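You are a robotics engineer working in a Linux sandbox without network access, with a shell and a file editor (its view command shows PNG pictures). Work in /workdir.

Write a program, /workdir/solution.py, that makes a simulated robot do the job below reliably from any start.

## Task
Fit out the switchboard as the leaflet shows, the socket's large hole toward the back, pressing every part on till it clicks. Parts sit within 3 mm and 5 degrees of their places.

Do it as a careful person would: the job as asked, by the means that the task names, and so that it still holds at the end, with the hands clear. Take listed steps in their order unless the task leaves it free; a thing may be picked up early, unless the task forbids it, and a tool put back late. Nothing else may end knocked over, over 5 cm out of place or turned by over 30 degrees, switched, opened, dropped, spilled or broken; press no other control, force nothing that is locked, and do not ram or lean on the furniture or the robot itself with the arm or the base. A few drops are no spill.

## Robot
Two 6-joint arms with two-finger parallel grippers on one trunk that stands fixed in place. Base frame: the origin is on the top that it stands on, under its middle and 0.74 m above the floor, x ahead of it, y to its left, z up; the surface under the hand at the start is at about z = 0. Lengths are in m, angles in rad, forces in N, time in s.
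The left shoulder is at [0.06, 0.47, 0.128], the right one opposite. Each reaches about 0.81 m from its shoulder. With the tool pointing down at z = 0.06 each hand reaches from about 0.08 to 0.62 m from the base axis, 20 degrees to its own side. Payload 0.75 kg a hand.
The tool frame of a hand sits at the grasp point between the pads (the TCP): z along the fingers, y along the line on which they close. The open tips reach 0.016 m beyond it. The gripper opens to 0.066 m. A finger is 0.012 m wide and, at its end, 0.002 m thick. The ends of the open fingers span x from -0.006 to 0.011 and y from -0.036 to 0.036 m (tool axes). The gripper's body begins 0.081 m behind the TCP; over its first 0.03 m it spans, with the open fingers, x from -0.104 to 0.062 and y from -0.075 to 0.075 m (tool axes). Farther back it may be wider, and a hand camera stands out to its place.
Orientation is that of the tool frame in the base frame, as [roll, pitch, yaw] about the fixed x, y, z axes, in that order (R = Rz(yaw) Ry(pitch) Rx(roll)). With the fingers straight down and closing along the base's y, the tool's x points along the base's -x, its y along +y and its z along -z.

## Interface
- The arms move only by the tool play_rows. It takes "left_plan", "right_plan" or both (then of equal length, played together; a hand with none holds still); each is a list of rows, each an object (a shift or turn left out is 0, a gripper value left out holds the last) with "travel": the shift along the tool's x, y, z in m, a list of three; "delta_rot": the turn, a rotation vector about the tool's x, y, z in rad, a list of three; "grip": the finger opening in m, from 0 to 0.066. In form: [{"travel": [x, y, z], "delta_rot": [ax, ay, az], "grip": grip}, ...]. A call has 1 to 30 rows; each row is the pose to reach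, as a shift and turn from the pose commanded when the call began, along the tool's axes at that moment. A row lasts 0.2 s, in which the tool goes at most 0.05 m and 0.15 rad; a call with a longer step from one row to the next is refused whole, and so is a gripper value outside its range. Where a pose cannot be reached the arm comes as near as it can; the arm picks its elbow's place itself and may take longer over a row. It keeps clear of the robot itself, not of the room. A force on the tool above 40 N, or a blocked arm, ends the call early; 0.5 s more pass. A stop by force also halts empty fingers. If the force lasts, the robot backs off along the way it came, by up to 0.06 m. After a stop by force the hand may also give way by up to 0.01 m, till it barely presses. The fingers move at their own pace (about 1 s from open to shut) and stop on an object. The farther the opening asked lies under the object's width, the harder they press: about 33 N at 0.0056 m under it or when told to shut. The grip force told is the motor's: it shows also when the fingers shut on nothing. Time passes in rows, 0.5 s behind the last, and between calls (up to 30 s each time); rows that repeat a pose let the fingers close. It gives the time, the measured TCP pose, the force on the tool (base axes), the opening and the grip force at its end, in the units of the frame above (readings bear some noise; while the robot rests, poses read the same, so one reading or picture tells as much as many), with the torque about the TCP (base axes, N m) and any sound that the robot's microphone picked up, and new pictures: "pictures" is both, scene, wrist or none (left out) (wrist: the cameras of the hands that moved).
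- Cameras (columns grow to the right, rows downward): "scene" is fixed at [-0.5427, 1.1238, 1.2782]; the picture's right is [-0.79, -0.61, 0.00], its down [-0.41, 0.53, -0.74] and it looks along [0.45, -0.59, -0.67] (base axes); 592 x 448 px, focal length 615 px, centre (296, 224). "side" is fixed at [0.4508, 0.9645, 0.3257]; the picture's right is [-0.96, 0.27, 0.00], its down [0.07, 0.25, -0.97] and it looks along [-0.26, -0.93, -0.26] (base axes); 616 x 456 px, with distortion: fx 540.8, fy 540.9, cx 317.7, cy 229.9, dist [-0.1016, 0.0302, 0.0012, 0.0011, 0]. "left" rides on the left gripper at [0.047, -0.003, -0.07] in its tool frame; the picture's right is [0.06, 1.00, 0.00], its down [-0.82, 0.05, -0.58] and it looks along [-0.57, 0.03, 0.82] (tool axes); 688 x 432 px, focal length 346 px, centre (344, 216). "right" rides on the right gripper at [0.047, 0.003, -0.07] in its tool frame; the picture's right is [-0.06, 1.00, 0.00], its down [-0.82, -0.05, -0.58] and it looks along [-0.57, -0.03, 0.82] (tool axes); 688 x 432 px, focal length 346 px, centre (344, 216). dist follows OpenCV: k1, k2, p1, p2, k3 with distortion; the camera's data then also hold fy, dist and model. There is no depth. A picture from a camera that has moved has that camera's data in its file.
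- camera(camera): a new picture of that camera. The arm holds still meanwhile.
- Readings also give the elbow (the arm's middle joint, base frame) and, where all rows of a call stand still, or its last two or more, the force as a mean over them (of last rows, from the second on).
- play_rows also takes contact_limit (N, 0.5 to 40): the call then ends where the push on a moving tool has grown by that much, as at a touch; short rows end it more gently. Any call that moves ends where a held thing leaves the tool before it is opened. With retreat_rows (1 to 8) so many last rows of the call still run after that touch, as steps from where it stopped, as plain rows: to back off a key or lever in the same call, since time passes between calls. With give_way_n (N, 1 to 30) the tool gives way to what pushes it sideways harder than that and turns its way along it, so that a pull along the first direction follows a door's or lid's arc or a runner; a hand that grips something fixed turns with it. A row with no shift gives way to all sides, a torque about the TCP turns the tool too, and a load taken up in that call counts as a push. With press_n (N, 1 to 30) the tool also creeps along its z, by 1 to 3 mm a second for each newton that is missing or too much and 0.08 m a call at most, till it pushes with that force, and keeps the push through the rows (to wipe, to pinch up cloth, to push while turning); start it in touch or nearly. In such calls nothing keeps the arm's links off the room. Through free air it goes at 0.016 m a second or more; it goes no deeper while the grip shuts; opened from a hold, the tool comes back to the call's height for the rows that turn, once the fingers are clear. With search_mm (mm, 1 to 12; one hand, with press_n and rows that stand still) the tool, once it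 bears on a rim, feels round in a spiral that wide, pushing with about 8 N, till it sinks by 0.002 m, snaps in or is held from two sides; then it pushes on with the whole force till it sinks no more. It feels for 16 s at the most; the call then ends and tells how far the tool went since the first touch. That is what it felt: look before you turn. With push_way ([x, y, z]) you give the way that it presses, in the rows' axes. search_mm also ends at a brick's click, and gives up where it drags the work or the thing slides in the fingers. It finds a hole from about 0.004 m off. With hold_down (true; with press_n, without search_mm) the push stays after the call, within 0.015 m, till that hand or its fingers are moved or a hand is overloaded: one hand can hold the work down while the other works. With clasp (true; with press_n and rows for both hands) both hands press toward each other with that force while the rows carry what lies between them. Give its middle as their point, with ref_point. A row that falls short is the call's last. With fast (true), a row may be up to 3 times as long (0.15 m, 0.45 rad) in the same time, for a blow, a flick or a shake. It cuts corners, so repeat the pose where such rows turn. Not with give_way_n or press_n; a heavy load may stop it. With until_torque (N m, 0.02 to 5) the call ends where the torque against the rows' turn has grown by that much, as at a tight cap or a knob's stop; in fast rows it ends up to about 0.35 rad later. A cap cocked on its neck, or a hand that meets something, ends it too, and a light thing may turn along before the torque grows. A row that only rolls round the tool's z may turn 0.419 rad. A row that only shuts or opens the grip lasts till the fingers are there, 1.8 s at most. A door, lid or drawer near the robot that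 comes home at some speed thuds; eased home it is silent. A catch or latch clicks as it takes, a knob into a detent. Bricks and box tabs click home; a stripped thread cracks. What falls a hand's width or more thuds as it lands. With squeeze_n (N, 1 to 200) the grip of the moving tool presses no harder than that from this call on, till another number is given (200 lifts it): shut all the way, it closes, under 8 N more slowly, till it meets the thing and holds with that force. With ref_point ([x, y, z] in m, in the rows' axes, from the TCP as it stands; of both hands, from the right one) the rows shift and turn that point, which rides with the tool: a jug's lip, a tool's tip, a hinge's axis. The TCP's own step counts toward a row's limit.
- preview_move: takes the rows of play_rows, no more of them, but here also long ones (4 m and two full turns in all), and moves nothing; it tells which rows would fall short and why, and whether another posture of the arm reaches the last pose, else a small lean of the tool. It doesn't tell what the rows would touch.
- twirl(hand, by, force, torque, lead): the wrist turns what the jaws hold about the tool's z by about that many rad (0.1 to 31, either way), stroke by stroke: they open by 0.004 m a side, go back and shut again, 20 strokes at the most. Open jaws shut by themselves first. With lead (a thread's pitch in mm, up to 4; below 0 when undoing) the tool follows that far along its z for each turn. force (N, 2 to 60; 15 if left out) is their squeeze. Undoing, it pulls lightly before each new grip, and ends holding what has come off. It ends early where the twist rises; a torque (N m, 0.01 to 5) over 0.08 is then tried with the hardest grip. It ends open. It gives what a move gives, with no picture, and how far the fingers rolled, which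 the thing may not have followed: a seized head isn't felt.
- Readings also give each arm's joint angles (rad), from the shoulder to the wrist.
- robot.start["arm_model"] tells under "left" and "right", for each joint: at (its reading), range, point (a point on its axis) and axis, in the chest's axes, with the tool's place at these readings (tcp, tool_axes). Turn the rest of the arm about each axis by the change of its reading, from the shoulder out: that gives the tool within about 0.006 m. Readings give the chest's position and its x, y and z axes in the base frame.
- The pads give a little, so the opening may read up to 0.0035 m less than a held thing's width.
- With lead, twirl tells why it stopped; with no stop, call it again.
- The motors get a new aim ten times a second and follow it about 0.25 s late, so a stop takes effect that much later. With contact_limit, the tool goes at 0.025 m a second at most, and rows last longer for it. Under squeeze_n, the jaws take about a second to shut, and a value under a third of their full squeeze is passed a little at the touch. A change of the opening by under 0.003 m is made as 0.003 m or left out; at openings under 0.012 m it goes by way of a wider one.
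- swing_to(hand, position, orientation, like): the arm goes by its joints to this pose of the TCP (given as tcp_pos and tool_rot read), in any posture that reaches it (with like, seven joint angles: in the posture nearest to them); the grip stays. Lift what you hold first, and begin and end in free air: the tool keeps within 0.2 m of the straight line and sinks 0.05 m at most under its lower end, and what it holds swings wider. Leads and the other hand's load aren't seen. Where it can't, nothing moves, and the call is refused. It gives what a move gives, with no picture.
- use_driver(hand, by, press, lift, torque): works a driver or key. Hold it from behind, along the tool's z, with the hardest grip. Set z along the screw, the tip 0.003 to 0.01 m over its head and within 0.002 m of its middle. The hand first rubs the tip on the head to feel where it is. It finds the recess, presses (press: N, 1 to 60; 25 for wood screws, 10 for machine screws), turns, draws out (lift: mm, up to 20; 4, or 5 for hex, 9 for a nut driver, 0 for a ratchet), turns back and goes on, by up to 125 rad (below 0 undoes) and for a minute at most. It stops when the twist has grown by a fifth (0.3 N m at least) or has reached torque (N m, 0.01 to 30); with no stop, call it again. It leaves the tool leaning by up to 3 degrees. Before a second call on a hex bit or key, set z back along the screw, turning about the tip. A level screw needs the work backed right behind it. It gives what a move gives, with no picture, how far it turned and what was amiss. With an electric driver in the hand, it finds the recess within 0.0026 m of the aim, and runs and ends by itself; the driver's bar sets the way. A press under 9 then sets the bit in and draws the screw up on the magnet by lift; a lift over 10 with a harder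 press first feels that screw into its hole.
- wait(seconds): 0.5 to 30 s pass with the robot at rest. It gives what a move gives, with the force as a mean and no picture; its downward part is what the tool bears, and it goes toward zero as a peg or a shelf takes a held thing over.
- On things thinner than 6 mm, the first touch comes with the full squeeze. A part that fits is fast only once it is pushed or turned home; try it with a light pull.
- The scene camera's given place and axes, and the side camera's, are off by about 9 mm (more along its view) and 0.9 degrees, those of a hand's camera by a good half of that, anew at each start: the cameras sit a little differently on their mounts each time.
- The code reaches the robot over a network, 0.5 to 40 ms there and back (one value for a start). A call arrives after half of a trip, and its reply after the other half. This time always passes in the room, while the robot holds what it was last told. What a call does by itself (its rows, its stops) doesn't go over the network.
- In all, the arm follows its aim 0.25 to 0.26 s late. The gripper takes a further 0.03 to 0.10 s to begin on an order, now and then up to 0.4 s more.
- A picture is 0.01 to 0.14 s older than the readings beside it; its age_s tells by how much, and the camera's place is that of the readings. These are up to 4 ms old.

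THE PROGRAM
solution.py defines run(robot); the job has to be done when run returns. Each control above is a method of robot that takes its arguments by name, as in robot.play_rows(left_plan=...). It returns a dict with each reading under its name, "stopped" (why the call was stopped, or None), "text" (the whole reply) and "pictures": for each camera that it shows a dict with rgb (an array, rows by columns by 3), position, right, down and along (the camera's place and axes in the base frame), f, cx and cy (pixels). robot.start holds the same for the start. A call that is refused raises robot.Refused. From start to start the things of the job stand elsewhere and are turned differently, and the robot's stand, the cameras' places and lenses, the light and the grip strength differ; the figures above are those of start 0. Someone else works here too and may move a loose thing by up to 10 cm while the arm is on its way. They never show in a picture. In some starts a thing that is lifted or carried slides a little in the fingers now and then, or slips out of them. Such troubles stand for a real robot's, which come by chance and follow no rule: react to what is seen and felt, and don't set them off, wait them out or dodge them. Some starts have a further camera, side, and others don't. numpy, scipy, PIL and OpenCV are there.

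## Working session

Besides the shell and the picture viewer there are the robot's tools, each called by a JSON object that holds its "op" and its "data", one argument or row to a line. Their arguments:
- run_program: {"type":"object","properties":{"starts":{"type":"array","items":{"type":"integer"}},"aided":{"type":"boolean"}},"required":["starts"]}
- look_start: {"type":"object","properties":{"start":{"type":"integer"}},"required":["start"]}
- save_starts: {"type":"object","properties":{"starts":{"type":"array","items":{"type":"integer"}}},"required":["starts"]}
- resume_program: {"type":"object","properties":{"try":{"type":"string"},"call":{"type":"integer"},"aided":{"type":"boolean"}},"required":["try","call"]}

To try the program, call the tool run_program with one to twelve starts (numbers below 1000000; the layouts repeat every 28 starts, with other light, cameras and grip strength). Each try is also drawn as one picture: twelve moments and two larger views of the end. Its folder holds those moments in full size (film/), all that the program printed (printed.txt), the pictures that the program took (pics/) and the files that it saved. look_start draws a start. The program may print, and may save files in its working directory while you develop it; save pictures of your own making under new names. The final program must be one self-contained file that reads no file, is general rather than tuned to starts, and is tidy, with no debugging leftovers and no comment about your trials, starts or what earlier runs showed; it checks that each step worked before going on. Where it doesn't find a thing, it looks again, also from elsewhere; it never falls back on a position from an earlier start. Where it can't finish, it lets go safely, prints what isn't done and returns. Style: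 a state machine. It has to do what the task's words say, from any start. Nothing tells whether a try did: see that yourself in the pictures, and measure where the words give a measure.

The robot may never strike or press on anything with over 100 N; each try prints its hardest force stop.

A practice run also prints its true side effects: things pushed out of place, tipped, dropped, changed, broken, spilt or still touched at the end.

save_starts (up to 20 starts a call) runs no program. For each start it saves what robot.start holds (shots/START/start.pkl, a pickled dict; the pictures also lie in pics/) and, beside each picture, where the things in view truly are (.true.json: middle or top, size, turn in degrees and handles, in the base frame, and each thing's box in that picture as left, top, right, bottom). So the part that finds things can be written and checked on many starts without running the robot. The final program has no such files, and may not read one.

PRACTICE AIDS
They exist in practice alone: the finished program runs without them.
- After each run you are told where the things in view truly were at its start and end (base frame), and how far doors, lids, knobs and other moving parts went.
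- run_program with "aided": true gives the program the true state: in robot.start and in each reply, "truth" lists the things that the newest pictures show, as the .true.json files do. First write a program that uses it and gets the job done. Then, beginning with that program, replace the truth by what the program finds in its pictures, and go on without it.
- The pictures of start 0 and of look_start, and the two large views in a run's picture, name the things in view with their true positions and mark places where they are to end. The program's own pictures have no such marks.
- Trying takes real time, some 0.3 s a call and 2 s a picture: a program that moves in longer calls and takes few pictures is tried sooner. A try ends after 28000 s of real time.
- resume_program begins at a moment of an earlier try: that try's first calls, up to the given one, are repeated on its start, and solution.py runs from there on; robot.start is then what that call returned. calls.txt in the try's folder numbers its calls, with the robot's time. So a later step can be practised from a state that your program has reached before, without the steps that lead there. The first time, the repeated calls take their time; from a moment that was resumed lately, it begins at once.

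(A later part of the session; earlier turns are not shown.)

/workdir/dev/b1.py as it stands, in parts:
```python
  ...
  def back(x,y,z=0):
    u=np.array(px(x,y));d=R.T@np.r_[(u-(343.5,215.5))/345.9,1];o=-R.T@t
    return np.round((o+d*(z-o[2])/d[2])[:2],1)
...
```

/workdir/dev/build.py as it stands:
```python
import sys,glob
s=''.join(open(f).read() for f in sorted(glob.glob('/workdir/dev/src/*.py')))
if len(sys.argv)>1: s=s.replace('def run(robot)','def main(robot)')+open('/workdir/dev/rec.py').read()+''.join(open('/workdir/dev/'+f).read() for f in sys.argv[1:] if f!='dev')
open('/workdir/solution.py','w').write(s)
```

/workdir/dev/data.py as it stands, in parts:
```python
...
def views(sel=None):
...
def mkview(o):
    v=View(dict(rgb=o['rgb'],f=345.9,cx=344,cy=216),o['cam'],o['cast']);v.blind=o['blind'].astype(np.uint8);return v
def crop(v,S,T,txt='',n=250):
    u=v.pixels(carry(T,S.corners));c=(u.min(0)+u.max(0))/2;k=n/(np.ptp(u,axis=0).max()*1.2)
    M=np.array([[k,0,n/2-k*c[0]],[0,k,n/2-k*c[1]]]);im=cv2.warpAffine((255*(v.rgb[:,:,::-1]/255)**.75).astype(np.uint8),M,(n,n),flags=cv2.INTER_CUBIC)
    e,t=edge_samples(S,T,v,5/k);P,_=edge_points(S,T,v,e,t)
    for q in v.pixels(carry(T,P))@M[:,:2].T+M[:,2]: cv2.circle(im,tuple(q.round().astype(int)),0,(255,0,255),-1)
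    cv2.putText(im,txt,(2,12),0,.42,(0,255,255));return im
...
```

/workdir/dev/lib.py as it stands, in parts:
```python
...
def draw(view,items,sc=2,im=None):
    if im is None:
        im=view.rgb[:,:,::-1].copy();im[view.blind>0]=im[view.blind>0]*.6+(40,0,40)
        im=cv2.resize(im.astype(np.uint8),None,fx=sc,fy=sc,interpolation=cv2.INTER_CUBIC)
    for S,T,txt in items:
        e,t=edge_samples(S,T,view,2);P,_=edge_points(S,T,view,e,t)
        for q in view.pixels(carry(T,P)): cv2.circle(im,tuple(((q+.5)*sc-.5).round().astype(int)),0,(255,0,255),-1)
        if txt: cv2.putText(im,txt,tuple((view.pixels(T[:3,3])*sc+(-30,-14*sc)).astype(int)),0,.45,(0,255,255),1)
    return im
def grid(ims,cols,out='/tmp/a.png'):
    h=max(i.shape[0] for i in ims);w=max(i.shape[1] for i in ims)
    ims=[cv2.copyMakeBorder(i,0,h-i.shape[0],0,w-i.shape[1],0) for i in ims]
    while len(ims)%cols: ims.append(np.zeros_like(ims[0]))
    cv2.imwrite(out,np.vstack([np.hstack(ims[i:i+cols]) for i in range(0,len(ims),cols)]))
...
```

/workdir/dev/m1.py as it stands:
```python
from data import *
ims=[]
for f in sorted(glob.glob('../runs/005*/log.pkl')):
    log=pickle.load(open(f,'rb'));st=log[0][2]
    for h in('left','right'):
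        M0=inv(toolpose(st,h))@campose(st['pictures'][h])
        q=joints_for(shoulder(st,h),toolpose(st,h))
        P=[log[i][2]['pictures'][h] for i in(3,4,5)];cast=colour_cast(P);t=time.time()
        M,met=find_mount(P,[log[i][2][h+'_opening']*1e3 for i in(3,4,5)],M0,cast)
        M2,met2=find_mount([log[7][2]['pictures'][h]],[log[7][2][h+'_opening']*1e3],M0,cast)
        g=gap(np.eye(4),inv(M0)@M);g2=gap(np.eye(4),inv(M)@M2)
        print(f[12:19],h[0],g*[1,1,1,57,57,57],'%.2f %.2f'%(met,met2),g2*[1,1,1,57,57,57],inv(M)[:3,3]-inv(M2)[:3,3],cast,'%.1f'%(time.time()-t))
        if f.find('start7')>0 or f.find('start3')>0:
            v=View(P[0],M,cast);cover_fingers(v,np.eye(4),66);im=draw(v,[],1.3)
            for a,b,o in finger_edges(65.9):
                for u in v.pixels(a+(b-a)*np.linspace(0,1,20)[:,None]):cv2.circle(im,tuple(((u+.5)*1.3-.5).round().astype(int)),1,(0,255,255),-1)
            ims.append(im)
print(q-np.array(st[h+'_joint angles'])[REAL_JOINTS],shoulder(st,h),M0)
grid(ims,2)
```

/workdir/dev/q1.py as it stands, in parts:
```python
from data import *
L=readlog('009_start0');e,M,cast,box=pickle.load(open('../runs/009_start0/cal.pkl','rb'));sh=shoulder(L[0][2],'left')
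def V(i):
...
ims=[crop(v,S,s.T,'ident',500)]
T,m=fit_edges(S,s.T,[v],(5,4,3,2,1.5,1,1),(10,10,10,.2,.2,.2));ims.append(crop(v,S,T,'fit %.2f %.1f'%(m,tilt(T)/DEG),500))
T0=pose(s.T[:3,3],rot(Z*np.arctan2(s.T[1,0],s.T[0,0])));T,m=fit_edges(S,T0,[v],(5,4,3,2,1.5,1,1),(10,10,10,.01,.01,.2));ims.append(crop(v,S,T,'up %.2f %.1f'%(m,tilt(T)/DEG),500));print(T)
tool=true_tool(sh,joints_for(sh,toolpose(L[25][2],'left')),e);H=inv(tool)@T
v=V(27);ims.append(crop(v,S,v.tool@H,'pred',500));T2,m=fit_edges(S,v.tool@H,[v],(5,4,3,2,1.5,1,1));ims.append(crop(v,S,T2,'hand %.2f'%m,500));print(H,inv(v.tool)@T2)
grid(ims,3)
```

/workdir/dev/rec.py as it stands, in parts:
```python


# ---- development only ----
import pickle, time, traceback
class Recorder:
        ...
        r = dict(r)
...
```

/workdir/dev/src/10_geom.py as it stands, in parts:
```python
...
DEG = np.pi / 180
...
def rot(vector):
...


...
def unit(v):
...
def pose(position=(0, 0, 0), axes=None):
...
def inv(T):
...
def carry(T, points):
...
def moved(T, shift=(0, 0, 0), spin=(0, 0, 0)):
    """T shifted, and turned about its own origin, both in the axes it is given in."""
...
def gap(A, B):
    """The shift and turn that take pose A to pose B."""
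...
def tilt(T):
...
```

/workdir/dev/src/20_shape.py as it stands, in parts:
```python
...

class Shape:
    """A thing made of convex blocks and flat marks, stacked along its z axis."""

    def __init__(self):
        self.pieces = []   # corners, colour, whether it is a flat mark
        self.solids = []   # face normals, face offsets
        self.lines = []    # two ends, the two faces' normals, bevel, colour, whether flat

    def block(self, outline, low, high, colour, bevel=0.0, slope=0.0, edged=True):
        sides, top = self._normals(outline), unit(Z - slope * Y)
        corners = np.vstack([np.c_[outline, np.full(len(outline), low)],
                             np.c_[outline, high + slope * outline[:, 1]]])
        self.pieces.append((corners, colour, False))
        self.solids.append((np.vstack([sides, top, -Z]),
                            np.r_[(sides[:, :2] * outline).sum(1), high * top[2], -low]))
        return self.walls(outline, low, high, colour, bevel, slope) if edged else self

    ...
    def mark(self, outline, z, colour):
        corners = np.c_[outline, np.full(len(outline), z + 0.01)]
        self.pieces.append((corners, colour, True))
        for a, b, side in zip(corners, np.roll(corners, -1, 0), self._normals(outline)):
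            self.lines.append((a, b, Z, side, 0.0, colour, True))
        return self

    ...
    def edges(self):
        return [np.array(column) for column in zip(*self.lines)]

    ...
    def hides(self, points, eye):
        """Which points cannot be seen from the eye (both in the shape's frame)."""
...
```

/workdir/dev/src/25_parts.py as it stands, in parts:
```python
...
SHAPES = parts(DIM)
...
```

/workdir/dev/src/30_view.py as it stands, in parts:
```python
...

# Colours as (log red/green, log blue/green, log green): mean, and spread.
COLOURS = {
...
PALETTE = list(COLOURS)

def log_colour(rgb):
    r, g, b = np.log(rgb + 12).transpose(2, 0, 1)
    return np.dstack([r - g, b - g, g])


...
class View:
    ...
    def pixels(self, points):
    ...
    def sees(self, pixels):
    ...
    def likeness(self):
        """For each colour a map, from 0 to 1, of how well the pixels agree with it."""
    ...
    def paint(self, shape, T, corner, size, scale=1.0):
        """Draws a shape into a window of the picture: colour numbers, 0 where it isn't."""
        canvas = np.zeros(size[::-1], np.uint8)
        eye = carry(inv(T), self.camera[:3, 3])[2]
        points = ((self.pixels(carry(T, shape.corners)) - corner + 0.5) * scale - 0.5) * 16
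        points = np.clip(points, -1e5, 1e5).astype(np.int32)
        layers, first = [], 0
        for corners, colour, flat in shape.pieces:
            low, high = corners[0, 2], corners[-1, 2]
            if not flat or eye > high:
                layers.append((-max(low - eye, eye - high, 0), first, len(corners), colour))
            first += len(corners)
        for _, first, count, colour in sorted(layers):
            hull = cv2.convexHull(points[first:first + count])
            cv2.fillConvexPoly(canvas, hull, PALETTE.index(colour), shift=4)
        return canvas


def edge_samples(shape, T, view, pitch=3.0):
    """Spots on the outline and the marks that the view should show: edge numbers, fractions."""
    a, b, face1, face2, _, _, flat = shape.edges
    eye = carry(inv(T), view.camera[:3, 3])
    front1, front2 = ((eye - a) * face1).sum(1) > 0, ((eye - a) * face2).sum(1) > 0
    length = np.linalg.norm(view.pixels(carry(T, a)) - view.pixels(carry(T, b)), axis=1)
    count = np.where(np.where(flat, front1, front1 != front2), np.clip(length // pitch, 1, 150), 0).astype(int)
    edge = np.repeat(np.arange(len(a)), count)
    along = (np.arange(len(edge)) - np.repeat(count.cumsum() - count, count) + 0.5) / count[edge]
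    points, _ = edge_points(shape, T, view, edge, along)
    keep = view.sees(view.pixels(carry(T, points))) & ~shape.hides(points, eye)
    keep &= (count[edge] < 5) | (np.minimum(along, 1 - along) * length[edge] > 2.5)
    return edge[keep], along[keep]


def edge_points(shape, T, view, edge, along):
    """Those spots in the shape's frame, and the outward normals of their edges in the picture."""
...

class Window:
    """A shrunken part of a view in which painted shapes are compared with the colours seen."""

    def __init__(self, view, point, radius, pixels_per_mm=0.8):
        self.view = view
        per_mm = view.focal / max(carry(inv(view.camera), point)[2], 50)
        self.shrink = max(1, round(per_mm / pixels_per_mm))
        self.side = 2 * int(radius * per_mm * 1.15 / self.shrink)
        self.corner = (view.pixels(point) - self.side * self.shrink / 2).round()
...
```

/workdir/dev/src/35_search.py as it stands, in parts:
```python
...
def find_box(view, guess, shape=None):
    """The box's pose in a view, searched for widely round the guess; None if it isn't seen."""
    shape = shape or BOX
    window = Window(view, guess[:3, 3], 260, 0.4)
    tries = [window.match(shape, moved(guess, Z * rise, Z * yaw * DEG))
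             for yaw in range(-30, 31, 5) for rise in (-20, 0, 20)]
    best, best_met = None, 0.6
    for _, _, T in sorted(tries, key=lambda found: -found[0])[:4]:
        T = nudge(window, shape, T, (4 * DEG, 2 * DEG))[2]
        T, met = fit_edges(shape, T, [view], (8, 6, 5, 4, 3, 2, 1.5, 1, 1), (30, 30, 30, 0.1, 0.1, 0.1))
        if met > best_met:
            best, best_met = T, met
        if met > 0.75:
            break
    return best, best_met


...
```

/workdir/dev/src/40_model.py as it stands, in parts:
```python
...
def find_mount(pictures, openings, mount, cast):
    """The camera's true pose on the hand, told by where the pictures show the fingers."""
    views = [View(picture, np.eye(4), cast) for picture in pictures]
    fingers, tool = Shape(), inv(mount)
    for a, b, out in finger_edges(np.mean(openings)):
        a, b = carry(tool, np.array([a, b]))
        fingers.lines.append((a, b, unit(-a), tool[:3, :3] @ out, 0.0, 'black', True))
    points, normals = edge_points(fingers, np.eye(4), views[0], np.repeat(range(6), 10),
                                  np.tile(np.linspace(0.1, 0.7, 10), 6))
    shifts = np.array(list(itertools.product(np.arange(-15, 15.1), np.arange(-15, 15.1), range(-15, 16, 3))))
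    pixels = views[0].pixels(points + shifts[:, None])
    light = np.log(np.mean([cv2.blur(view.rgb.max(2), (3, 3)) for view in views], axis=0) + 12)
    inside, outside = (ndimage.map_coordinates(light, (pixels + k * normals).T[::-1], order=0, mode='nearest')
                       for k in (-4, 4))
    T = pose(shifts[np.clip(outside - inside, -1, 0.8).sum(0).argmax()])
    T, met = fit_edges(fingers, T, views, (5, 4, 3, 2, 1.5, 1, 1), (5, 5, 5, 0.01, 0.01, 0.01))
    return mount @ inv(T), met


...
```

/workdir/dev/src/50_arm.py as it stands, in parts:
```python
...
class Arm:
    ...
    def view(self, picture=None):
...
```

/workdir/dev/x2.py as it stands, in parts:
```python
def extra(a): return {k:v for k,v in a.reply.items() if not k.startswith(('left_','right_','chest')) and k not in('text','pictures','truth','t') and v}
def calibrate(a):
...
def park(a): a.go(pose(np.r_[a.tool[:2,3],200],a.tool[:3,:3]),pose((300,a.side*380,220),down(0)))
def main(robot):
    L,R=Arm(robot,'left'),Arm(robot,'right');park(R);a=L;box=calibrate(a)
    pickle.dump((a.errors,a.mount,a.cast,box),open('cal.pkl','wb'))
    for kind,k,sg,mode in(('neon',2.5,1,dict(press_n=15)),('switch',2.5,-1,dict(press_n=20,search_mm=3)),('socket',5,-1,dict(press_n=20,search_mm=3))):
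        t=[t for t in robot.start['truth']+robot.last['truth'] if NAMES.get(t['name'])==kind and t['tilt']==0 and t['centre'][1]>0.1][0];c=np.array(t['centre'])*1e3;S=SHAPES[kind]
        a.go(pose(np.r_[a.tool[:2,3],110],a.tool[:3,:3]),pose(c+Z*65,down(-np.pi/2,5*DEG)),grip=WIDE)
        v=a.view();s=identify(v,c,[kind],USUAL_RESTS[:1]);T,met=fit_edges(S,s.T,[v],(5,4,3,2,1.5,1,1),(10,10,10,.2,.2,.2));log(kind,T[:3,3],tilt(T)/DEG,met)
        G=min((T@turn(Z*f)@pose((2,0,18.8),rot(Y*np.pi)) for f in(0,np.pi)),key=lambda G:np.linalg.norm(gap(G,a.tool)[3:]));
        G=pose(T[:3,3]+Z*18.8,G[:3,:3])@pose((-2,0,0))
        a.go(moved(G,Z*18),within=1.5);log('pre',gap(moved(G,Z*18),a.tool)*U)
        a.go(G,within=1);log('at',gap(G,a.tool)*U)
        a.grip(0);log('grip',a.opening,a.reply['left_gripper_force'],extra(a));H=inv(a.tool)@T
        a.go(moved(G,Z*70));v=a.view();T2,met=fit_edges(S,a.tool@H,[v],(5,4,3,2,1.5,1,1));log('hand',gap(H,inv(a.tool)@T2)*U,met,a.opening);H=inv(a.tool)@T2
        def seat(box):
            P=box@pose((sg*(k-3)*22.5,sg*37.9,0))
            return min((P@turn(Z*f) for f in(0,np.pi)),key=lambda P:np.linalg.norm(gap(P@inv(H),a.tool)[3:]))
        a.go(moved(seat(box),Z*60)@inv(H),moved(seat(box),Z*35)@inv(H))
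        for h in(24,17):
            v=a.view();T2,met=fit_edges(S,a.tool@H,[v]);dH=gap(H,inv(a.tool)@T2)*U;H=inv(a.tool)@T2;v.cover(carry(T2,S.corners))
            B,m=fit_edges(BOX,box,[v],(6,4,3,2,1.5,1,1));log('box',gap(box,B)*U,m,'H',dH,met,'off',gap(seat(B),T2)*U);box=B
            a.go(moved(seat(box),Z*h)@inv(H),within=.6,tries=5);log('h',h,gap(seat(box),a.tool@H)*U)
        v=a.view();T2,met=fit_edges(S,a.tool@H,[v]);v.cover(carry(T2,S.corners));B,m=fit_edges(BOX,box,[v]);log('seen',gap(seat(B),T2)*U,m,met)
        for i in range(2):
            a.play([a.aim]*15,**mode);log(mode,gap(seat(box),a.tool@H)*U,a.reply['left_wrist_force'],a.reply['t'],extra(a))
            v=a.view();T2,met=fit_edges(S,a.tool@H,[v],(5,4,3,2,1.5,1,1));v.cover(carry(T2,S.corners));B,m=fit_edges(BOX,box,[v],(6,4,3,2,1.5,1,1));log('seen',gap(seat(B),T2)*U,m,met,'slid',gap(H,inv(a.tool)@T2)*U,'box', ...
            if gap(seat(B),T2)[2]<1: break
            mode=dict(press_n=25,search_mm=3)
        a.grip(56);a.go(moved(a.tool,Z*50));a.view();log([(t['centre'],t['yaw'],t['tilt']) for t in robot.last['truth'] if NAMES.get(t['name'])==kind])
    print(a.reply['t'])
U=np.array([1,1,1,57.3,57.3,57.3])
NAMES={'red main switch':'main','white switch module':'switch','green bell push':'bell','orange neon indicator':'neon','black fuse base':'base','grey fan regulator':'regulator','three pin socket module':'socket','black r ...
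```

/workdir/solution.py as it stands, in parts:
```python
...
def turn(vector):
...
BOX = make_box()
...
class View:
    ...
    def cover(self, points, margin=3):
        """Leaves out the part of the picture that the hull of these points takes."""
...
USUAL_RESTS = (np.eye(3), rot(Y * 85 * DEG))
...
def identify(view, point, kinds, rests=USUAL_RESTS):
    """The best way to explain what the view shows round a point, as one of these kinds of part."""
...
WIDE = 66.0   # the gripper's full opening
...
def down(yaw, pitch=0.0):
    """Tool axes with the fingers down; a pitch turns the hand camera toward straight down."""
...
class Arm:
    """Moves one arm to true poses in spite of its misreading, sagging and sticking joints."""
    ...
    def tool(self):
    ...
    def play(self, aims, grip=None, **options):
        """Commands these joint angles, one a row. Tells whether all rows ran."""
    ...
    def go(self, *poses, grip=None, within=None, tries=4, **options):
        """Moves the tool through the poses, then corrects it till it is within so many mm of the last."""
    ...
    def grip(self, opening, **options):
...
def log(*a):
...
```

```bash
cd /workdir/dev; python3 - <<'E'
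s=open('src/30_view.py').read()
a=s.index('def edge_samples');b=s.index('class Window')
new='''def edge_spots(shape, T, view, pitch=3.0):
    """Spots on the outline and the marks that the view should show: their places, their edges'
    outward normals in the picture, and their colours."""
    a, b, face1, face2, bevel, colour, flat = shape.edges
    local = inv(view.camera) @ T
    eye = inv(local)[:3, 3]
    front1, front2 = ((eye - a) * face1).sum(1) > 0, ((eye - a) * face2).sum(1) > 0
    length = np.linalg.norm(view.pixels(carry(T, a)) - view.pixels(carry(T, b)), axis=1)
    count = np.where(np.where(flat, front1, front1 != front2), np.clip(length // pitch, 1, 150), 0).astype(int)
    out = unit(np.cross(b - a, a - eye))
    out *= np.sign((out * (face2 + face1 * ~flat[:, None])).sum(1))[:, None]
    edge = np.repeat(np.arange(len(a)), count)
    along = (np.arange(len(edge)) - np.repeat(count.cumsum() - count, count) + 0.5) / count[edge]
    points = (a + bevel[:, None] * out)[edge] + (b - a)[edge] * along[:, None]
    keep = view.sees(view.pixels(carry(T, points))) & ~shape.hides(points, eye)
    keep &= (count[edge] < 5) | (np.minimum(along, 1 - along) * length[edge] > 2.5)
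    return carry(T, points[keep]), unit((out @ local[:3, :3].T)[edge[keep], :2]), colour[edge[keep]]


def edge_evidence(shape, T, view, reach, pitch=3.0):
    """For each edge spot: how it moves across its edge as the shape moves; and, every half pixel
    across the edge, how steeply the picture changes and how much that looks like this edge."""
    points, normals, colours = edge_spots(shape, T, view, pitch)
    steps = np.arange(-reach - 2, reach + 2.1, 0.5)
    if not len(points):
        return np.zeros((0, 6)), np.zeros((0, len(steps) - 8)), np.zeros((0, len(steps) - 8))
    local = carry(inv(view.camera), points)
    way = np.c_[normals, -(normals * local[:, :2]).sum(1) / local[:, 2]] * view.focal / local[:, 2:]
    way = way @ view.camera[:3, :3].T
    line = (view.pixels(points)[:, None] + steps[:, None] * normals[:, None]).astype(np.float32)
    aside = (normals[:, None, ::-1] * (1, -1)).astype(np.float32)
    profile = sum(cv2.remap(view.rgb, line + k * aside, None, cv2.INTER_LINEAR, borderMode=cv2.BORDER_REPLICATE)
                  for k in (-1, 0, 1)) / 3
    slope = np.linalg.norm(profile[:, 5:-3] - profile[:, 3:-5], axis=2) / np.sqrt(profile[:, 4:-4].mean(2) / 100 + 0.2)
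    at = np.clip(line.round().astype(int), 0, np.array(view.blind.shape[::-1]) - 1)
    like = view.likeness[colours[:, None], at[..., 1], at[..., 0]]
    suits = slope / (slope + 12) * (0.12 + like[:, :-8] * (1 - 0.7 * like[:, 8:]))
    return np.c_[way, np.cross(points - T[:3, 3], way)], slope, suits


def seek_edges(shape, T, views, stiffness, reach):
    """The shift and turn under which most edge spots fall on edges, looked for by random tries."""
    motion, _, suits = (np.vstack(c) for c in zip(*(edge_evidence(shape, T, view, reach, 5) for view in views)))
    if len(motion) < 8:
        return np.zeros(6)
    motion, suits = motion[::len(motion) // 150 + 1], suits[::len(motion) // 150 + 1]
    random, best = np.random.default_rng(0), np.zeros((1, 6))
    for width in (reach / 2, reach / 5, reach / 10 + 0.5, 1.0):
        spread = np.linalg.cholesky(np.linalg.inv(stiffness + motion.T @ motion / len(motion) / width ** 2 * 3))
        tries = np.vstack([best, np.repeat(best, 1600 // len(best), 0) + random.normal(size=(1600, 6)) @ spread.T])
        blur = 0.4 * width + 0.6
        soft = cv2.GaussianBlur(cv2.dilate(suits, np.ones((1, 2 * int(blur) + 1))), (4 * int(blur) + 1, 1), blur)
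        at = np.clip((tries @ motion.T + reach) * 2 + 0.5, 0, 4 * reach).astype(int)
        scores = soft[np.arange(len(motion)), at].mean(1) - 0.004 * ((tries @ stiffness) * tries).sum(1)
        best = tries[np.argsort(-scores)[:20]]
    return best[0]


def fit_edges(shape, T, views, leeway, reach=12, axes=np.eye(3)):
    """Moves a shape onto its edges in the views; they may be up to `reach` pixels away. The leeway
    (mm and degrees, in the given axes) holds it back. Gives the pose and the share of edges met."""
    scaled = np.kron(np.eye(2), axes) / (np.array(leeway) * (1, 1, 1, DEG, DEG, DEG))
    start, stiffness = T, scaled @ scaled.T
    if reach:
        T = moved(T, *seek_edges(shape, T, views, stiffness, reach).reshape(2, 3))
    steps = np.arange(-5, 5.1, 0.5)
    for spread in (2, 1.5, 1, 1):
        motion, slope, suits = (np.vstack(c) for c in zip(*(edge_evidence(shape, T, view, 6) for view in views)))
        if len(motion) < 12:
            return start, 0.0
        peaks = (slope[:, 2:-2] >= slope[:, 3:-1]) & (slope[:, 2:-2] > slope[:, 1:-3])
        score = peaks * suits[:, 2:-2] * np.exp(-0.5 * (steps / spread) ** 2)
        rows, best = np.arange(len(score)), score.argmax(1)
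        before, peak, after = (slope[rows, best + k] for k in (0, 2, 4))
        offset = steps[best] + np.clip((before - after) / (2 * (before - 2 * peak + after) - 1e-6), -0.5, 0.5)
        clear, step = (score.max(1) > 0.003) * peak ** 2 / (peak ** 2 + 64), np.zeros(6)
        for _ in range(4):
            weighted = motion.T * clear / (1 + ((offset - motion @ step) / (0.6 * spread)) ** 2)
            step = np.linalg.solve(stiffness + weighted @ motion, stiffness @ gap(T, start) + weighted @ offset)
        T = moved(T, step[:3], step[3:])
    return T, float(np.mean(clear * (abs(offset - motion @ step) < 0.9)))


'''
s=s[:a]+new+s[b:]
s=s.replace("cv2.fillConvexPoly(canvas, hull, PALETTE.index(colour), shift=4)","cv2.fillConvexPoly(canvas, hull, colour, shift=4)")
open('src/30_view.py','w').write(s)
s=open('src/20_shape.py').read()
s=s.replace("self.pieces.append((corners, colour, False))","self.pieces.append((corners, PALETTE.index(colour), False))")
s=s.replace("self.pieces.append((corners, colour, True))","self.pieces.append((corners, PALETTE.index(colour), True))")
s=s.replace("""        return [np.array(column) for column in zip(*self.lines)]""","""        *geometry, colours, flat = zip(*self.lines)
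        return [np.array(column) for column in (*geometry, [PALETTE.index(c) for c in colours], flat)]""")
v=open('src/30_view.py').read()
a=v.index('# Colours as');b=v.index('def log_colour')
s=s.replace("class Shape:",v[a:b]+"class Shape:")
open('src/20_shape.py','w').write(s);open('src/30_view.py','w').write(v[:a]+v[b:])
s=open('src/35_search.py').read()
s=s.replace("fit_edges(shape, T, [view], (8, 6, 5, 4, 3, 2, 1.5, 1, 1), (30, 30, 30, 0.1, 0.1, 0.1))","fit_edges(shape, T, [view], (20, 20, 20, 5, 5, 5), 16)")
open('src/35_search.py','w').write(s)
s=open('src/40_model.py').read()
s=s.replace("""    points, normals = edge_points(fingers, np.eye(4), views[0], np.repeat(range(6), 10),
                                  np.tile(np.linspace(0.1, 0.7, 10), 6))
""","""    points, normals, _ = edge_spots(fingers, np.eye(4), views[0], 12)
""").replace("fit_edges(fingers, T, views, (5, 4, 3, 2, 1.5, 1, 1), (5, 5, 5, 0.01, 0.01, 0.01))","fit_edges(fingers, T, views, (5, 5, 5, 0.6, 0.6, 0.6), 8)")
open('src/40_model.py','w').write(s)
for f in('lib.py','data.py'):
    s=open(f).read()
    s=s.replace("e,t=edge_samples(S,T,view,2);P,_=edge_points(S,T,view,e,t)","P=edge_spots(S,T,view,2)[0]").replace("view.pixels(carry(T,P))","view.pixels(P)")
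    s=s.replace("e,t=edge_samples(S,T,v,5/k);P,_=edge_points(S,T,v,e,t)","P=edge_spots(S,T,v,4/k)[0]").replace("v.pixels(carry(T,P))","v.pixels(P)")
    open(f,'w').write(s)
E
sed -i 's/(5,4,3,2,1.5,1,1),(10,10,10,.2,.2,.2)/(4,4,4,8,8,5),14/; s/(5,4,3,2,1.5,1,1),(10,10,10,.01,.01,.2)/(4,4,4,.5,.5,5),14/; s/\[v\],(5,4,3,2,1.5,1,1))/[v],(2,1,2,2,5,2),20,v.tool[:3,:3])/' q1.py; time python3 q1.py
cat > q2.py <<'E'
from data import *
O=pickle.load(open('/tmp/close.pkl','rb'));rng=np.random.default_rng(1);R={}
t0=time.time()
for o in O:
    v=mkview(o);S=SHAPES[o['k']];up=o['t']['tilt']==0;T=o['T']
    if up: T=pose(T[:3,3],rot(Z*np.arctan2(T[1,0],T[0,0])))
    lee=(4,4,4,.7,.7,5) if up else (4,4,4,8,8,6)
    A,m=fit_edges(S,T,[v],lee);d=[]
    for i in range(3):
        B,mb=fit_edges(S,moved(A,rng.normal(size=3)*2,rng.normal(size=3)*DEG*((0,0,4) if up else 5)*(.4 if o['k']=='frame' else 1)),[v],lee,14);g=gap(A,B);d.append(max(np.linalg.norm(g[:2]),abs(g[2])/2,np.linalg.norm(g[3:])*20*(o['k']!='knob')))
    R.setdefault((o['k'],up),[]).append((m,o['met'],np.mean(np.array(d)>1.2),abs(tilt(A)/DEG-o['t']['tilt'])))
for k in sorted(R): r=np.array(R[k]);print(k,len(r),'met',np.percentile(r[:,0],[10,50]),'old',np.percentile(r[:,1],[10,50]),'bad %.2f'%r[:,2].mean(),'tilt',np.percentile(r[:,3],[50,90]))
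print(time.time()-t0)
E
python3 q2.py
```

```text
[[  0.07  -1.    -0.07 250.2 ]
 [  1.     0.07   0.   195.85]
 [  0.    -0.07   1.    18.  ]
 [  0.     0.     0.     1.  ]] 3.99999999999995 0.4627267917502184
[[  0.03  -1.    -0.   249.3 ]
 [  1.     0.03   0.   196.57]
 [  0.    -0.     1.    18.7 ]
 [  0.     0.     0.     1.  ]]
[[ 0.99  0.01 -0.15  2.71]
 [ 0.01 -1.    0.03 -0.51]
 [-0.15 -0.03 -0.99 19.35]
 [ 0.    0.    0.    1.  ]] [[ 0.99  0.   -0.15  2.52]
 [ 0.   -1.    0.02 -0.13]
 [-0.15 -0.02 -0.99 18.12]
 [ 0.    0.    0.    1.  ]]
('base', False) 2 met [0.84 0.89] old [0.61 0.63] bad 0.50 tilt [1.31 1.86]
('base', True) 13 met [0.65 0.8 ] old [0.53 0.71] bad 0.00 tilt [0.13 0.3 ]
('bell', False) 7 met [0.81 0.85] old [0.66 0.71] bad 0.10 tilt [0.81 3.17]
('bell', True) 13 met [0.63 0.86] old [0.65 0.83] bad 0.13 tilt [0.27 1.38]
('carrier', False) 4 met [0.84 0.92] old [0.62 0.73] bad 0.17 tilt [1.1  1.19]
('carrier', True) 14 met [0.13 0.83] old [0.63 0.72] bad 0.38 tilt [0.33 0.49]
('frame', False) 14 met [0.86 0.9 ] old [0.85 0.91] bad 0.00 tilt [0.52 1.46]
('frame', True) 14 met [0.72 0.93] old [0.71 0.92] bad 0.12 tilt [0.32 0.74]
('knob', True) 7 met [0.94 0.95] old [0.78 0.94] bad 0.00 tilt [0.3  0.54]
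('main', False) 14 met [0.71 0.79] old [0.51 0.57] bad 0.26 tilt [1.7  9.61]
('main', True) 9 met [0.68 0.86] old [0.63 0.7 ] bad 0.37 tilt [1.1  1.72]
('neon', True) 18 met [0.53 0.68] old [0.53 0.62] bad 0.02 tilt [0.13 0.72]
('regulator', True) 10 met [0.61 0.77] old [0.64 0.77] bad 0.13 tilt [0.89 1.53]
('socket', False) 2 met [0.6  0.62] old [0.65 0.65] bad 0.83 tilt [5.67 6.43]
('socket', True) 16 met [0.82 0.94] old [0.76 0.84] bad 0.00 tilt [0.4  1.45]
('switch', False) 26 met [0.65 0.83] old [0.55 0.73] bad 0.42 tilt [1.32 7.61]
('switch', True) 37 met [0.75 0.92] old [0.53 0.72] bad 0.19 tilt [0.62 1.11]
23.61713719367981
real	0m0.737s
user	0m1.046s
sys	0m0.101s
```

View /tmp/a.png

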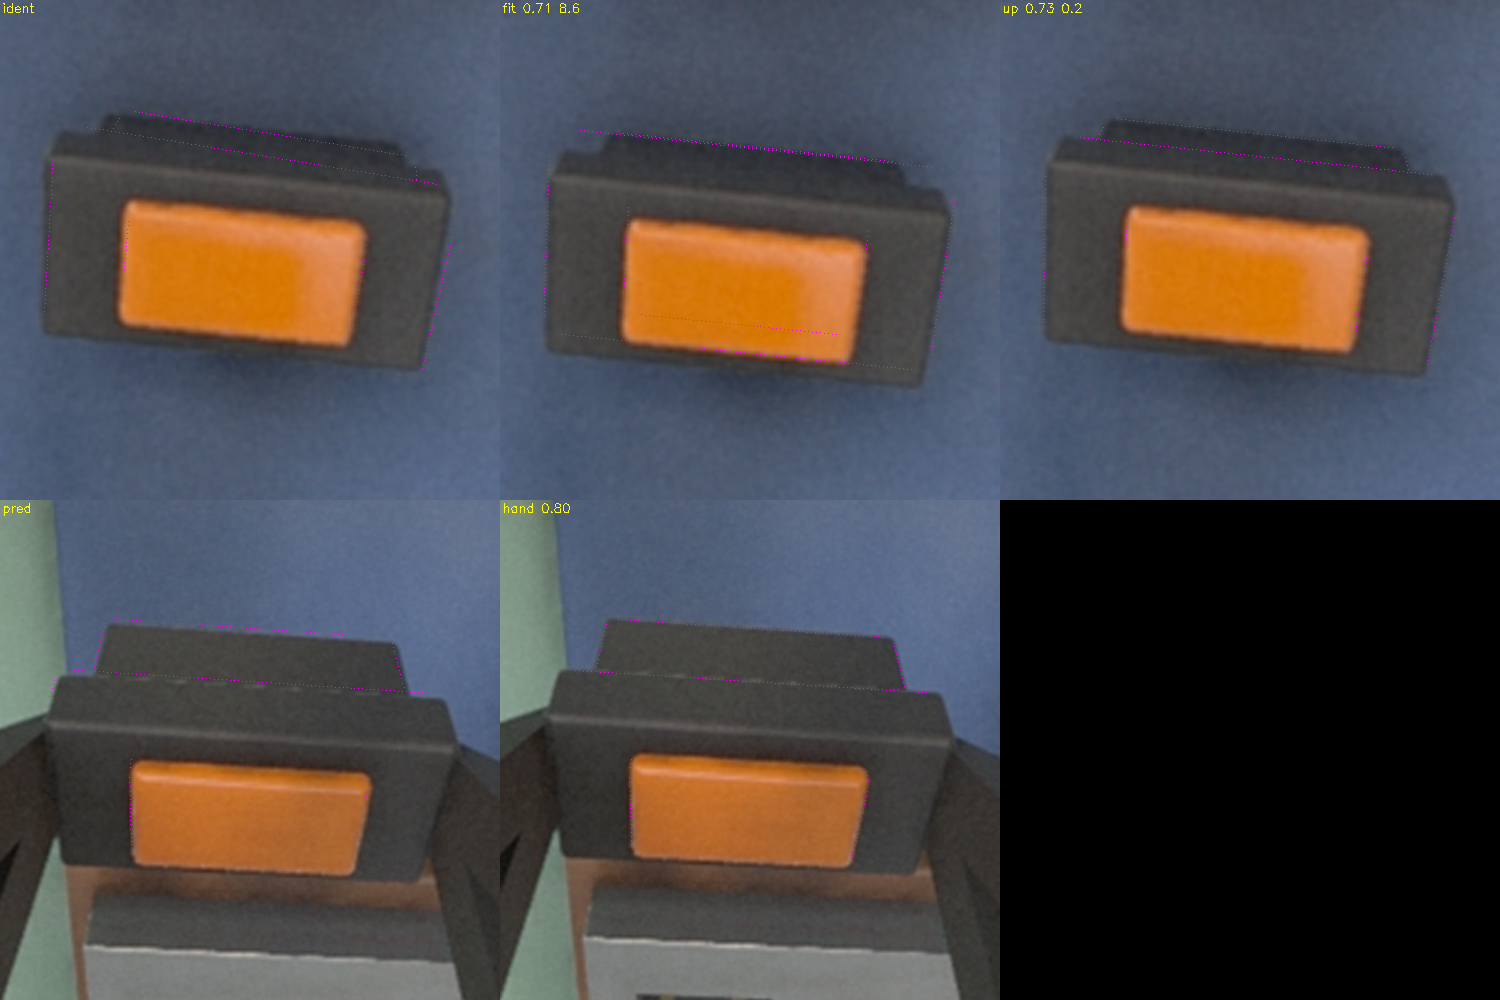

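```bash
cd /workdir/dev; cat > q3.py <<'E'
from data import *
O=pickle.load(open('/tmp/close.pkl','rb'));rng=np.random.default_rng(1);ims=[]
for o in O[::2]:
    v=mkview(o);S=SHAPES[o['k']];up=o['t']['tilt']==0;T=o['T']
    if up: T=pose(T[:3,3],rot(Z*np.arctan2(T[1,0],T[0,0])))
    lee=(4,4,4,.7,.7,5) if up else (4,4,4,8,8,6)
    A,m=fit_edges(S,T,[v],lee);d=[]
    for i in range(3):
        B0=moved(A,rng.normal(size=3)*2,rng.normal(size=3)*DEG*((0,0,4) if up else 5)*(.4 if o['k']=='frame' else 1));B,mb=fit_edges(S,B0,[v],lee,14);g=gap(A,B)
        if max(np.linalg.norm(g[:2]),abs(g[2])/2,np.linalg.norm(g[3:])*20*(o['k']!='knob'))>1.2:
            ims+=[crop(v,S,A,'%s %.2f d%d'%(o['tag'],m,np.linalg.norm(A[:3,3]-v.camera[:3,3])),240),crop(v,S,B,'%.2f %s'%(mb,np.round(g*(1,1,1,57,57,57)).astype(int)),240)];break
print(len(ims));grid(ims[:48],8)
E
python3 q3.py
```

```text
66
```

View /tmp/a.png

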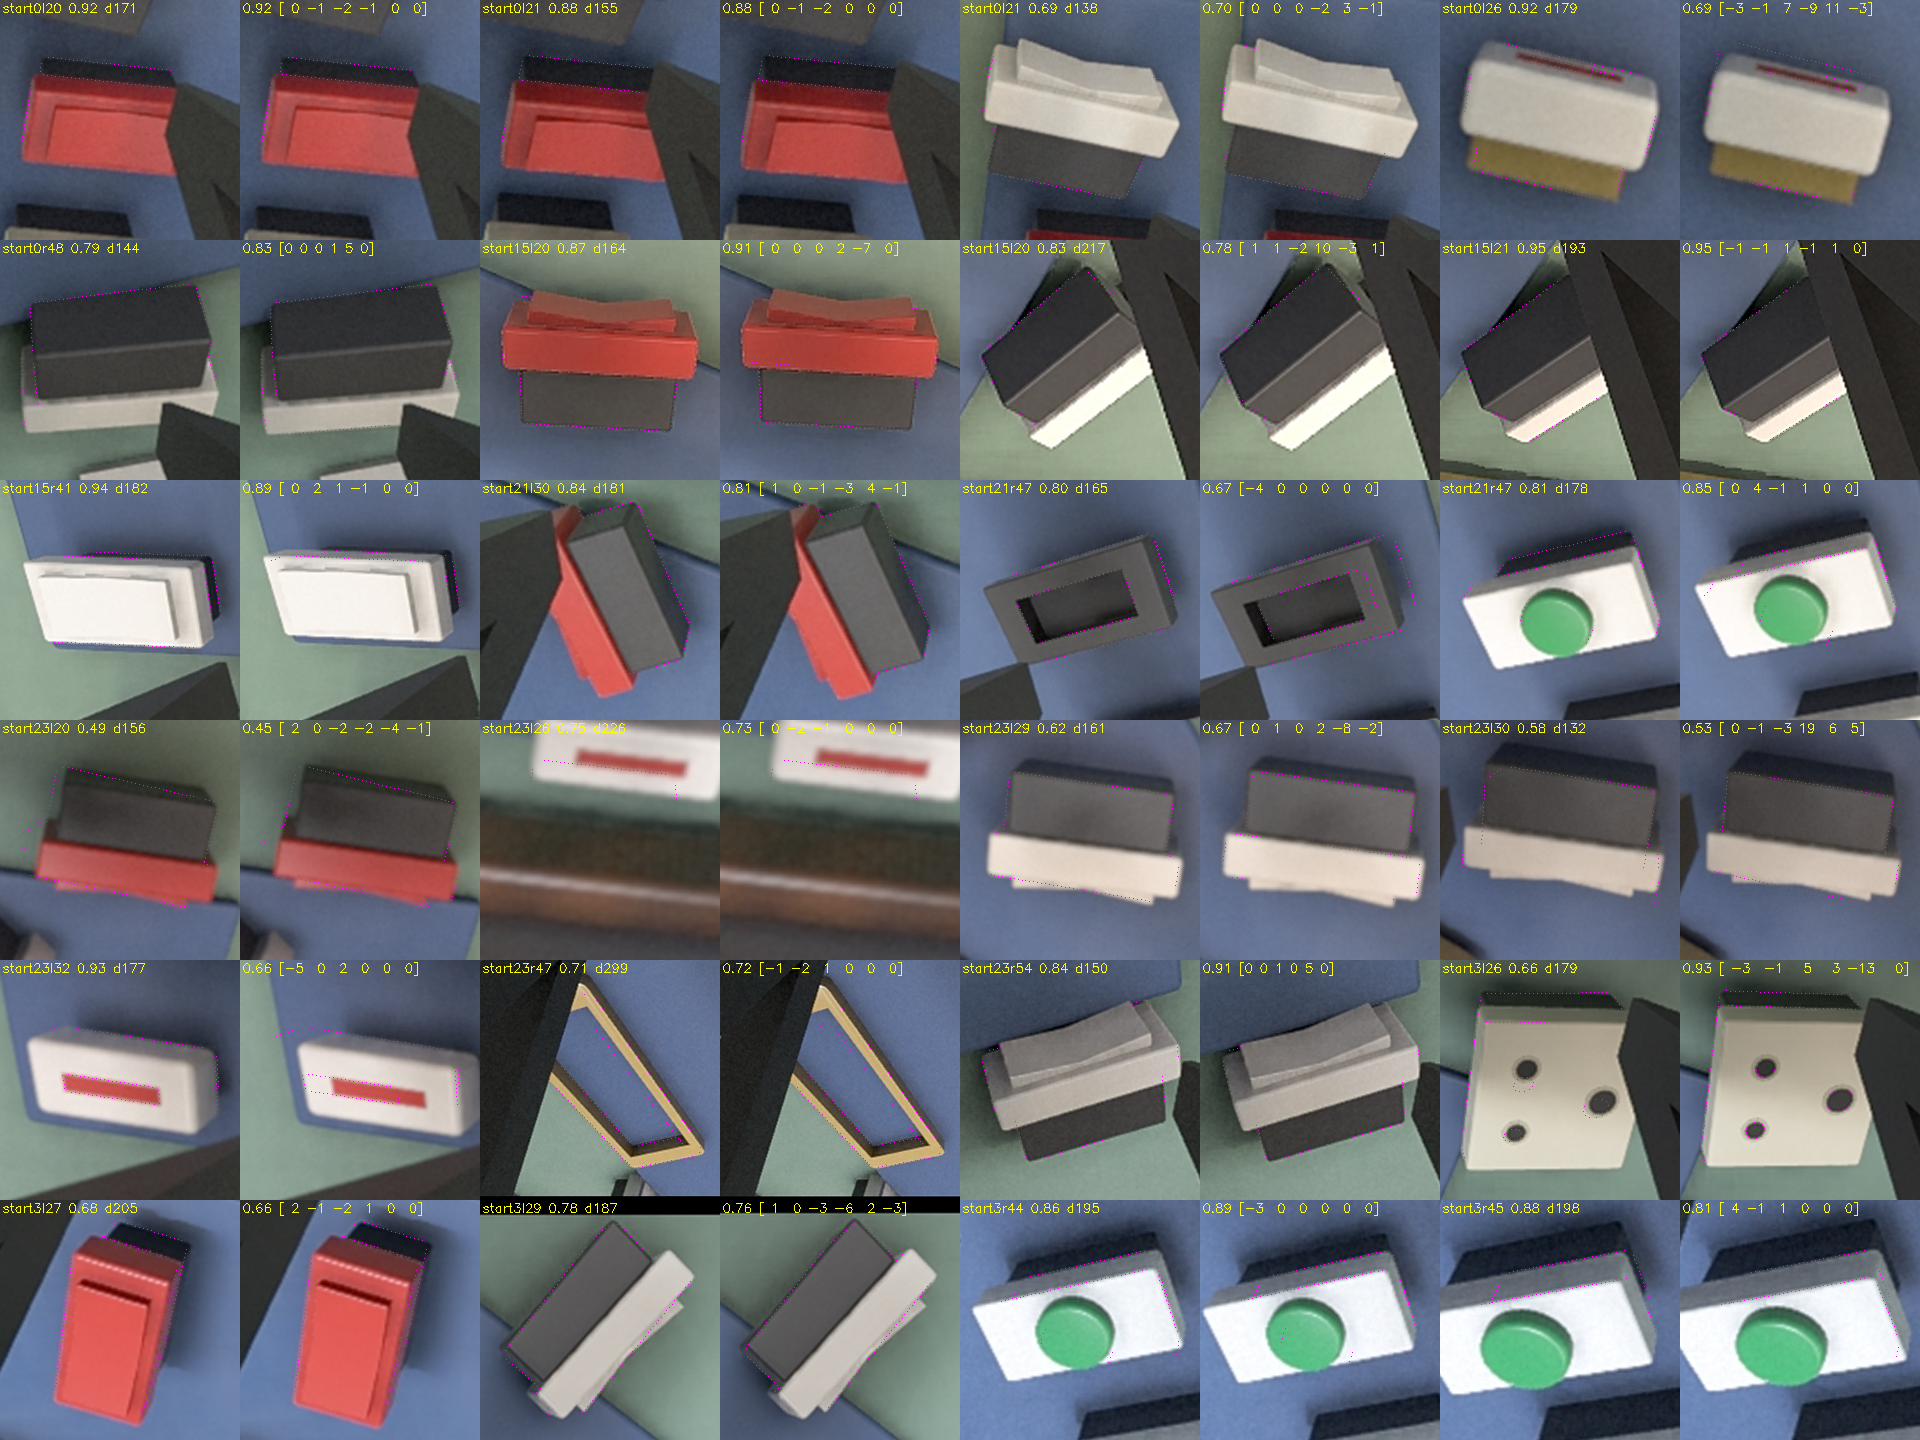

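```bash
cd /workdir/dev; python3 - <<'E'
s=open('x2.py').read()
a=s.index('def main');b=s.index('U=np.array')
new='''def main(robot):
    L,R=Arm(robot,'left'),Arm(robot,'right');park(R);a=L;box=calibrate(a)
    pickle.dump((a.errors,a.mount,a.cast,box),open('cal.pkl','wb'))
    TT={(t['name'],tuple(np.round(t['centre'],2))):t for t in robot.start['truth']+robot.last['truth']}.values()
    TT=[t for t in TT if NAMES.get(t['name']) in('neon','switch','main','socket') and t['tilt']==0 and t['centre'][1]>0.1]
    modes=[dict(press_n=15),dict(press_n=15,search_mm=3),dict(press_n=20),dict(press_n=20,search_mm=3)]
    slots=[(2.5,1),(2.5,-1),(.5,1),(3.5,-1)]
    for t,mode,(k,sg) in zip(sorted(TT,key=lambda t:t['centre'][1]),modes,slots):
      try:
        kind=NAMES[t['name']];c=np.array(t['centre'])*1e3;S=SHAPES[kind]
        if kind=='socket': k,sg=5,-1
        a.go(pose(np.r_[a.tool[:2,3],110],a.tool[:3,:3]),pose(c+Z*65,down(-np.pi/2,5*DEG)),grip=WIDE)
        v=a.view();s=identify(v,c,[kind],USUAL_RESTS[:1]);R0=rot(Z*np.arctan2(s.T[1,0],s.T[0,0]))
        T,met=fit_edges(S,pose(s.middle-R0@S.middle,R0),[v],(3,3,3,.5,.5,5));log(kind,T[:3,3],tilt(T)/DEG,met)
        G=min((T@turn(Z*f)@pose((2,0,18.8),rot(Y*np.pi)) for f in(0,np.pi)),key=lambda G:np.linalg.norm(gap(G,a.tool)[3:]));
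        a.go(moved(G,Z*18),within=1.5);a.go(G,within=1.5);log('at',gap(G,a.tool)*U)
        a.grip(0);log('grip',a.opening,a.reply['left_gripper_force']);H=inv(a.tool)@T
        def hand(v,H): 
            T2,met=fit_edges(S,a.tool@H,[v],(2,1,2,2,5,2),14,a.tool[:3,:3]);return T2,met
        a.go(moved(G,Z*70));v=a.view();T2,met=hand(v,H);log('hand',gap(H,inv(a.tool)@T2)*U,met,a.opening);H=inv(a.tool)@T2
        def seat(box):
            P=box@pose((sg*(k-3)*22.5,sg*37.9,0))
            return min((P@turn(Z*f) for f in(0,np.pi)),key=lambda P:np.linalg.norm(gap(P@inv(H),a.tool)[3:]))
        a.go(moved(seat(box),Z*60)@inv(H),moved(seat(box),Z*35)@inv(H))
        for h in(24,17):
            v=a.view();T2,met=hand(v,H);dH=gap(H,inv(a.tool)@T2)*U;H=inv(a.tool)@T2;v.cover(carry(T2,S.corners))
            B,m=fit_edges(BOX,box,[v],(4,4,4,1,1,2),16);log('box',gap(box,B)*U,m,'H',dH,met,'off',gap(seat(B),T2)*U);box=B
            a.go(moved(seat(box),Z*h)@inv(H),within=.6,tries=4);log('h',h,gap(seat(box),a.tool@H)*U)
        v=a.view();T2,met=hand(v,H);v.cover(carry(T2,S.corners));B,m=fit_edges(BOX,box,[v],(4,4,4,1,1,2));log('seen',gap(seat(B),T2)*U,m,met,a.reply['t'])
        for i in range(3):
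            a.play([a.aim]*15,**mode);log(mode,gap(seat(box),a.tool@H)*U,a.reply['left_wrist_force'],a.reply['t'],extra(a))
            v=a.view();T2,met=hand(v,H);v.cover(carry(T2,S.corners));B,m=fit_edges(BOX,box,[v],(4,4,4,1,1,2),16);log('seen',gap(seat(B),T2)*U,m,met,'slid',gap(H,inv(a.tool)@T2)*U,'box',gap(box,B)*U)
            if gap(seat(B),T2)[2]<1: break
            mode=dict(press_n=20+8*i,search_mm=3)
        a.grip(56);a.go(moved(a.tool,Z*50));a.view();log([(t['centre'],t['yaw'],t['tilt']) for t in robot.last['truth'] if NAMES.get(t['name'])==kind])
      except Trouble as e: log('trouble',e);a.grip(60)
    print(a.reply['t'])
'''
open('x2.py','w').write(s[:a]+new+s[b:])
E
python3 build.py x2.py; python3 -c "import ast;ast.parse(open('../solution.py').read())"; python3 m1.py 2>&1 | tail -20
```

```text
start0/ l [ 0.69 -1.88 -7.97  0.02  0.36 -0.66] 0.95 0.90 [ 0.11 -0.07  0.04 -0.05 -0.02 -0.02] [0.08 0.   0.04] [-0.   -0.02 -0.01] 0.6
start0/ r [ 0.68 -4.99 -6.26  0.68 -0.33  0.05] 0.96 0.94 [ 0.29 -0.04  0.3   0.02 -0.18  0.15] [ 0.   -0.07  0.3 ] [-0.02 -0.01 -0.1 ] 0.5
start15 l [ 1.38 -1.95 -3.69  0.17  0.49  0.48] 0.99 0.98 [-0.18  0.04  0.    0.04  0.11 -0.14] [-0.01 -0.02  0.01] [ 0.05 -0.04  0.11] 0.6
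start15 r [-1.5  -4.01 -1.36  0.25  0.12 -0.  ] 0.98 0.96 [ 0.35  0.02  0.17  0.05 -0.21  0.2 ] [ 0.02 -0.05  0.18] [-0.   -0.01 -0.02] 0.5
start21 l [ 0.67  2.04  3.85  0.28  0.13 -0.  ] 0.97 0.95 [ 0.    0.   -0.14 -0.03  0.04 -0.04] [ 0.05  0.05 -0.14] [ 0.01 -0.01  0.17] 0.5
start21 r [ 4.09  3.78 -2.79 -0.39 -0.41 -0.01] 0.97 0.96 [ 0.08  0.05  0.02  0.04 -0.06  0.05] [-0.01 -0.02  0.01] [ 0.02 -0.01  0.03] 0.5
start23 l [-2.8  -4.39  8.65  0.59 -0.37 -0.13] 0.94 0.92 [-0.14 -0.11  0.82 -0.    0.13 -0.11] [ 0.04 -0.11  0.81] [0.03 0.01 0.02] 0.5
start23 r [-2.91 -2.27  2.37  0.09 -0.   -0.1 ] 0.97 0.97 [ 0.13 -0.15  0.67  0.01 -0.08  0.13] [ 0.01 -0.16  0.68] [-0.01  0.03 -0.04] 0.5
start3/ l [ 4.35 -0.37  2.49 -0.12  0.76 -0.72] 0.97 0.96 [ 0.05 -0.02 -0.16 -0.03 -0.   -0.08] [ 0.05  0.03 -0.16] [-0.02  0.04  0.06] 0.5
start3/ r [ 1.91  0.07 -3.92 -0.28 -0.39  0.17] 0.98 0.97 [ 0.13  0.11 -0.18  0.05 -0.07  0.13] [ 0.03  0.03 -0.18] [-0.05  0.08  0.18] 0.5
start7/ l [-3.95 -4.82  9.42 -0.1   0.53  0.05] 0.93 0.93 [-0.04  0.14 -0.09  0.1   0.05 -0.07] [ 0.04  0.01 -0.08] [-0.   -0.    0.04] 0.5
start7/ r [-4.21 -0.79 11.75 -0.18  0.48  0.38] 0.96 0.95 [ 0.11 -0.07  0.09 -0.   -0.1   0.1 ] [-0.02 -0.06  0.1 ] [-0.02  0.01 -0.05] 0.5
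[-1.45  0.    0.   -0.   -0.   -1.44] [  59.9 -470.   128.3] [[ -0.06  -0.82  -0.57  47.92]
 [  1.    -0.05  -0.04   2.26]
 [  0.    -0.57   0.82 -69.65]
 [  0.     0.     0.     1.  ]]
```

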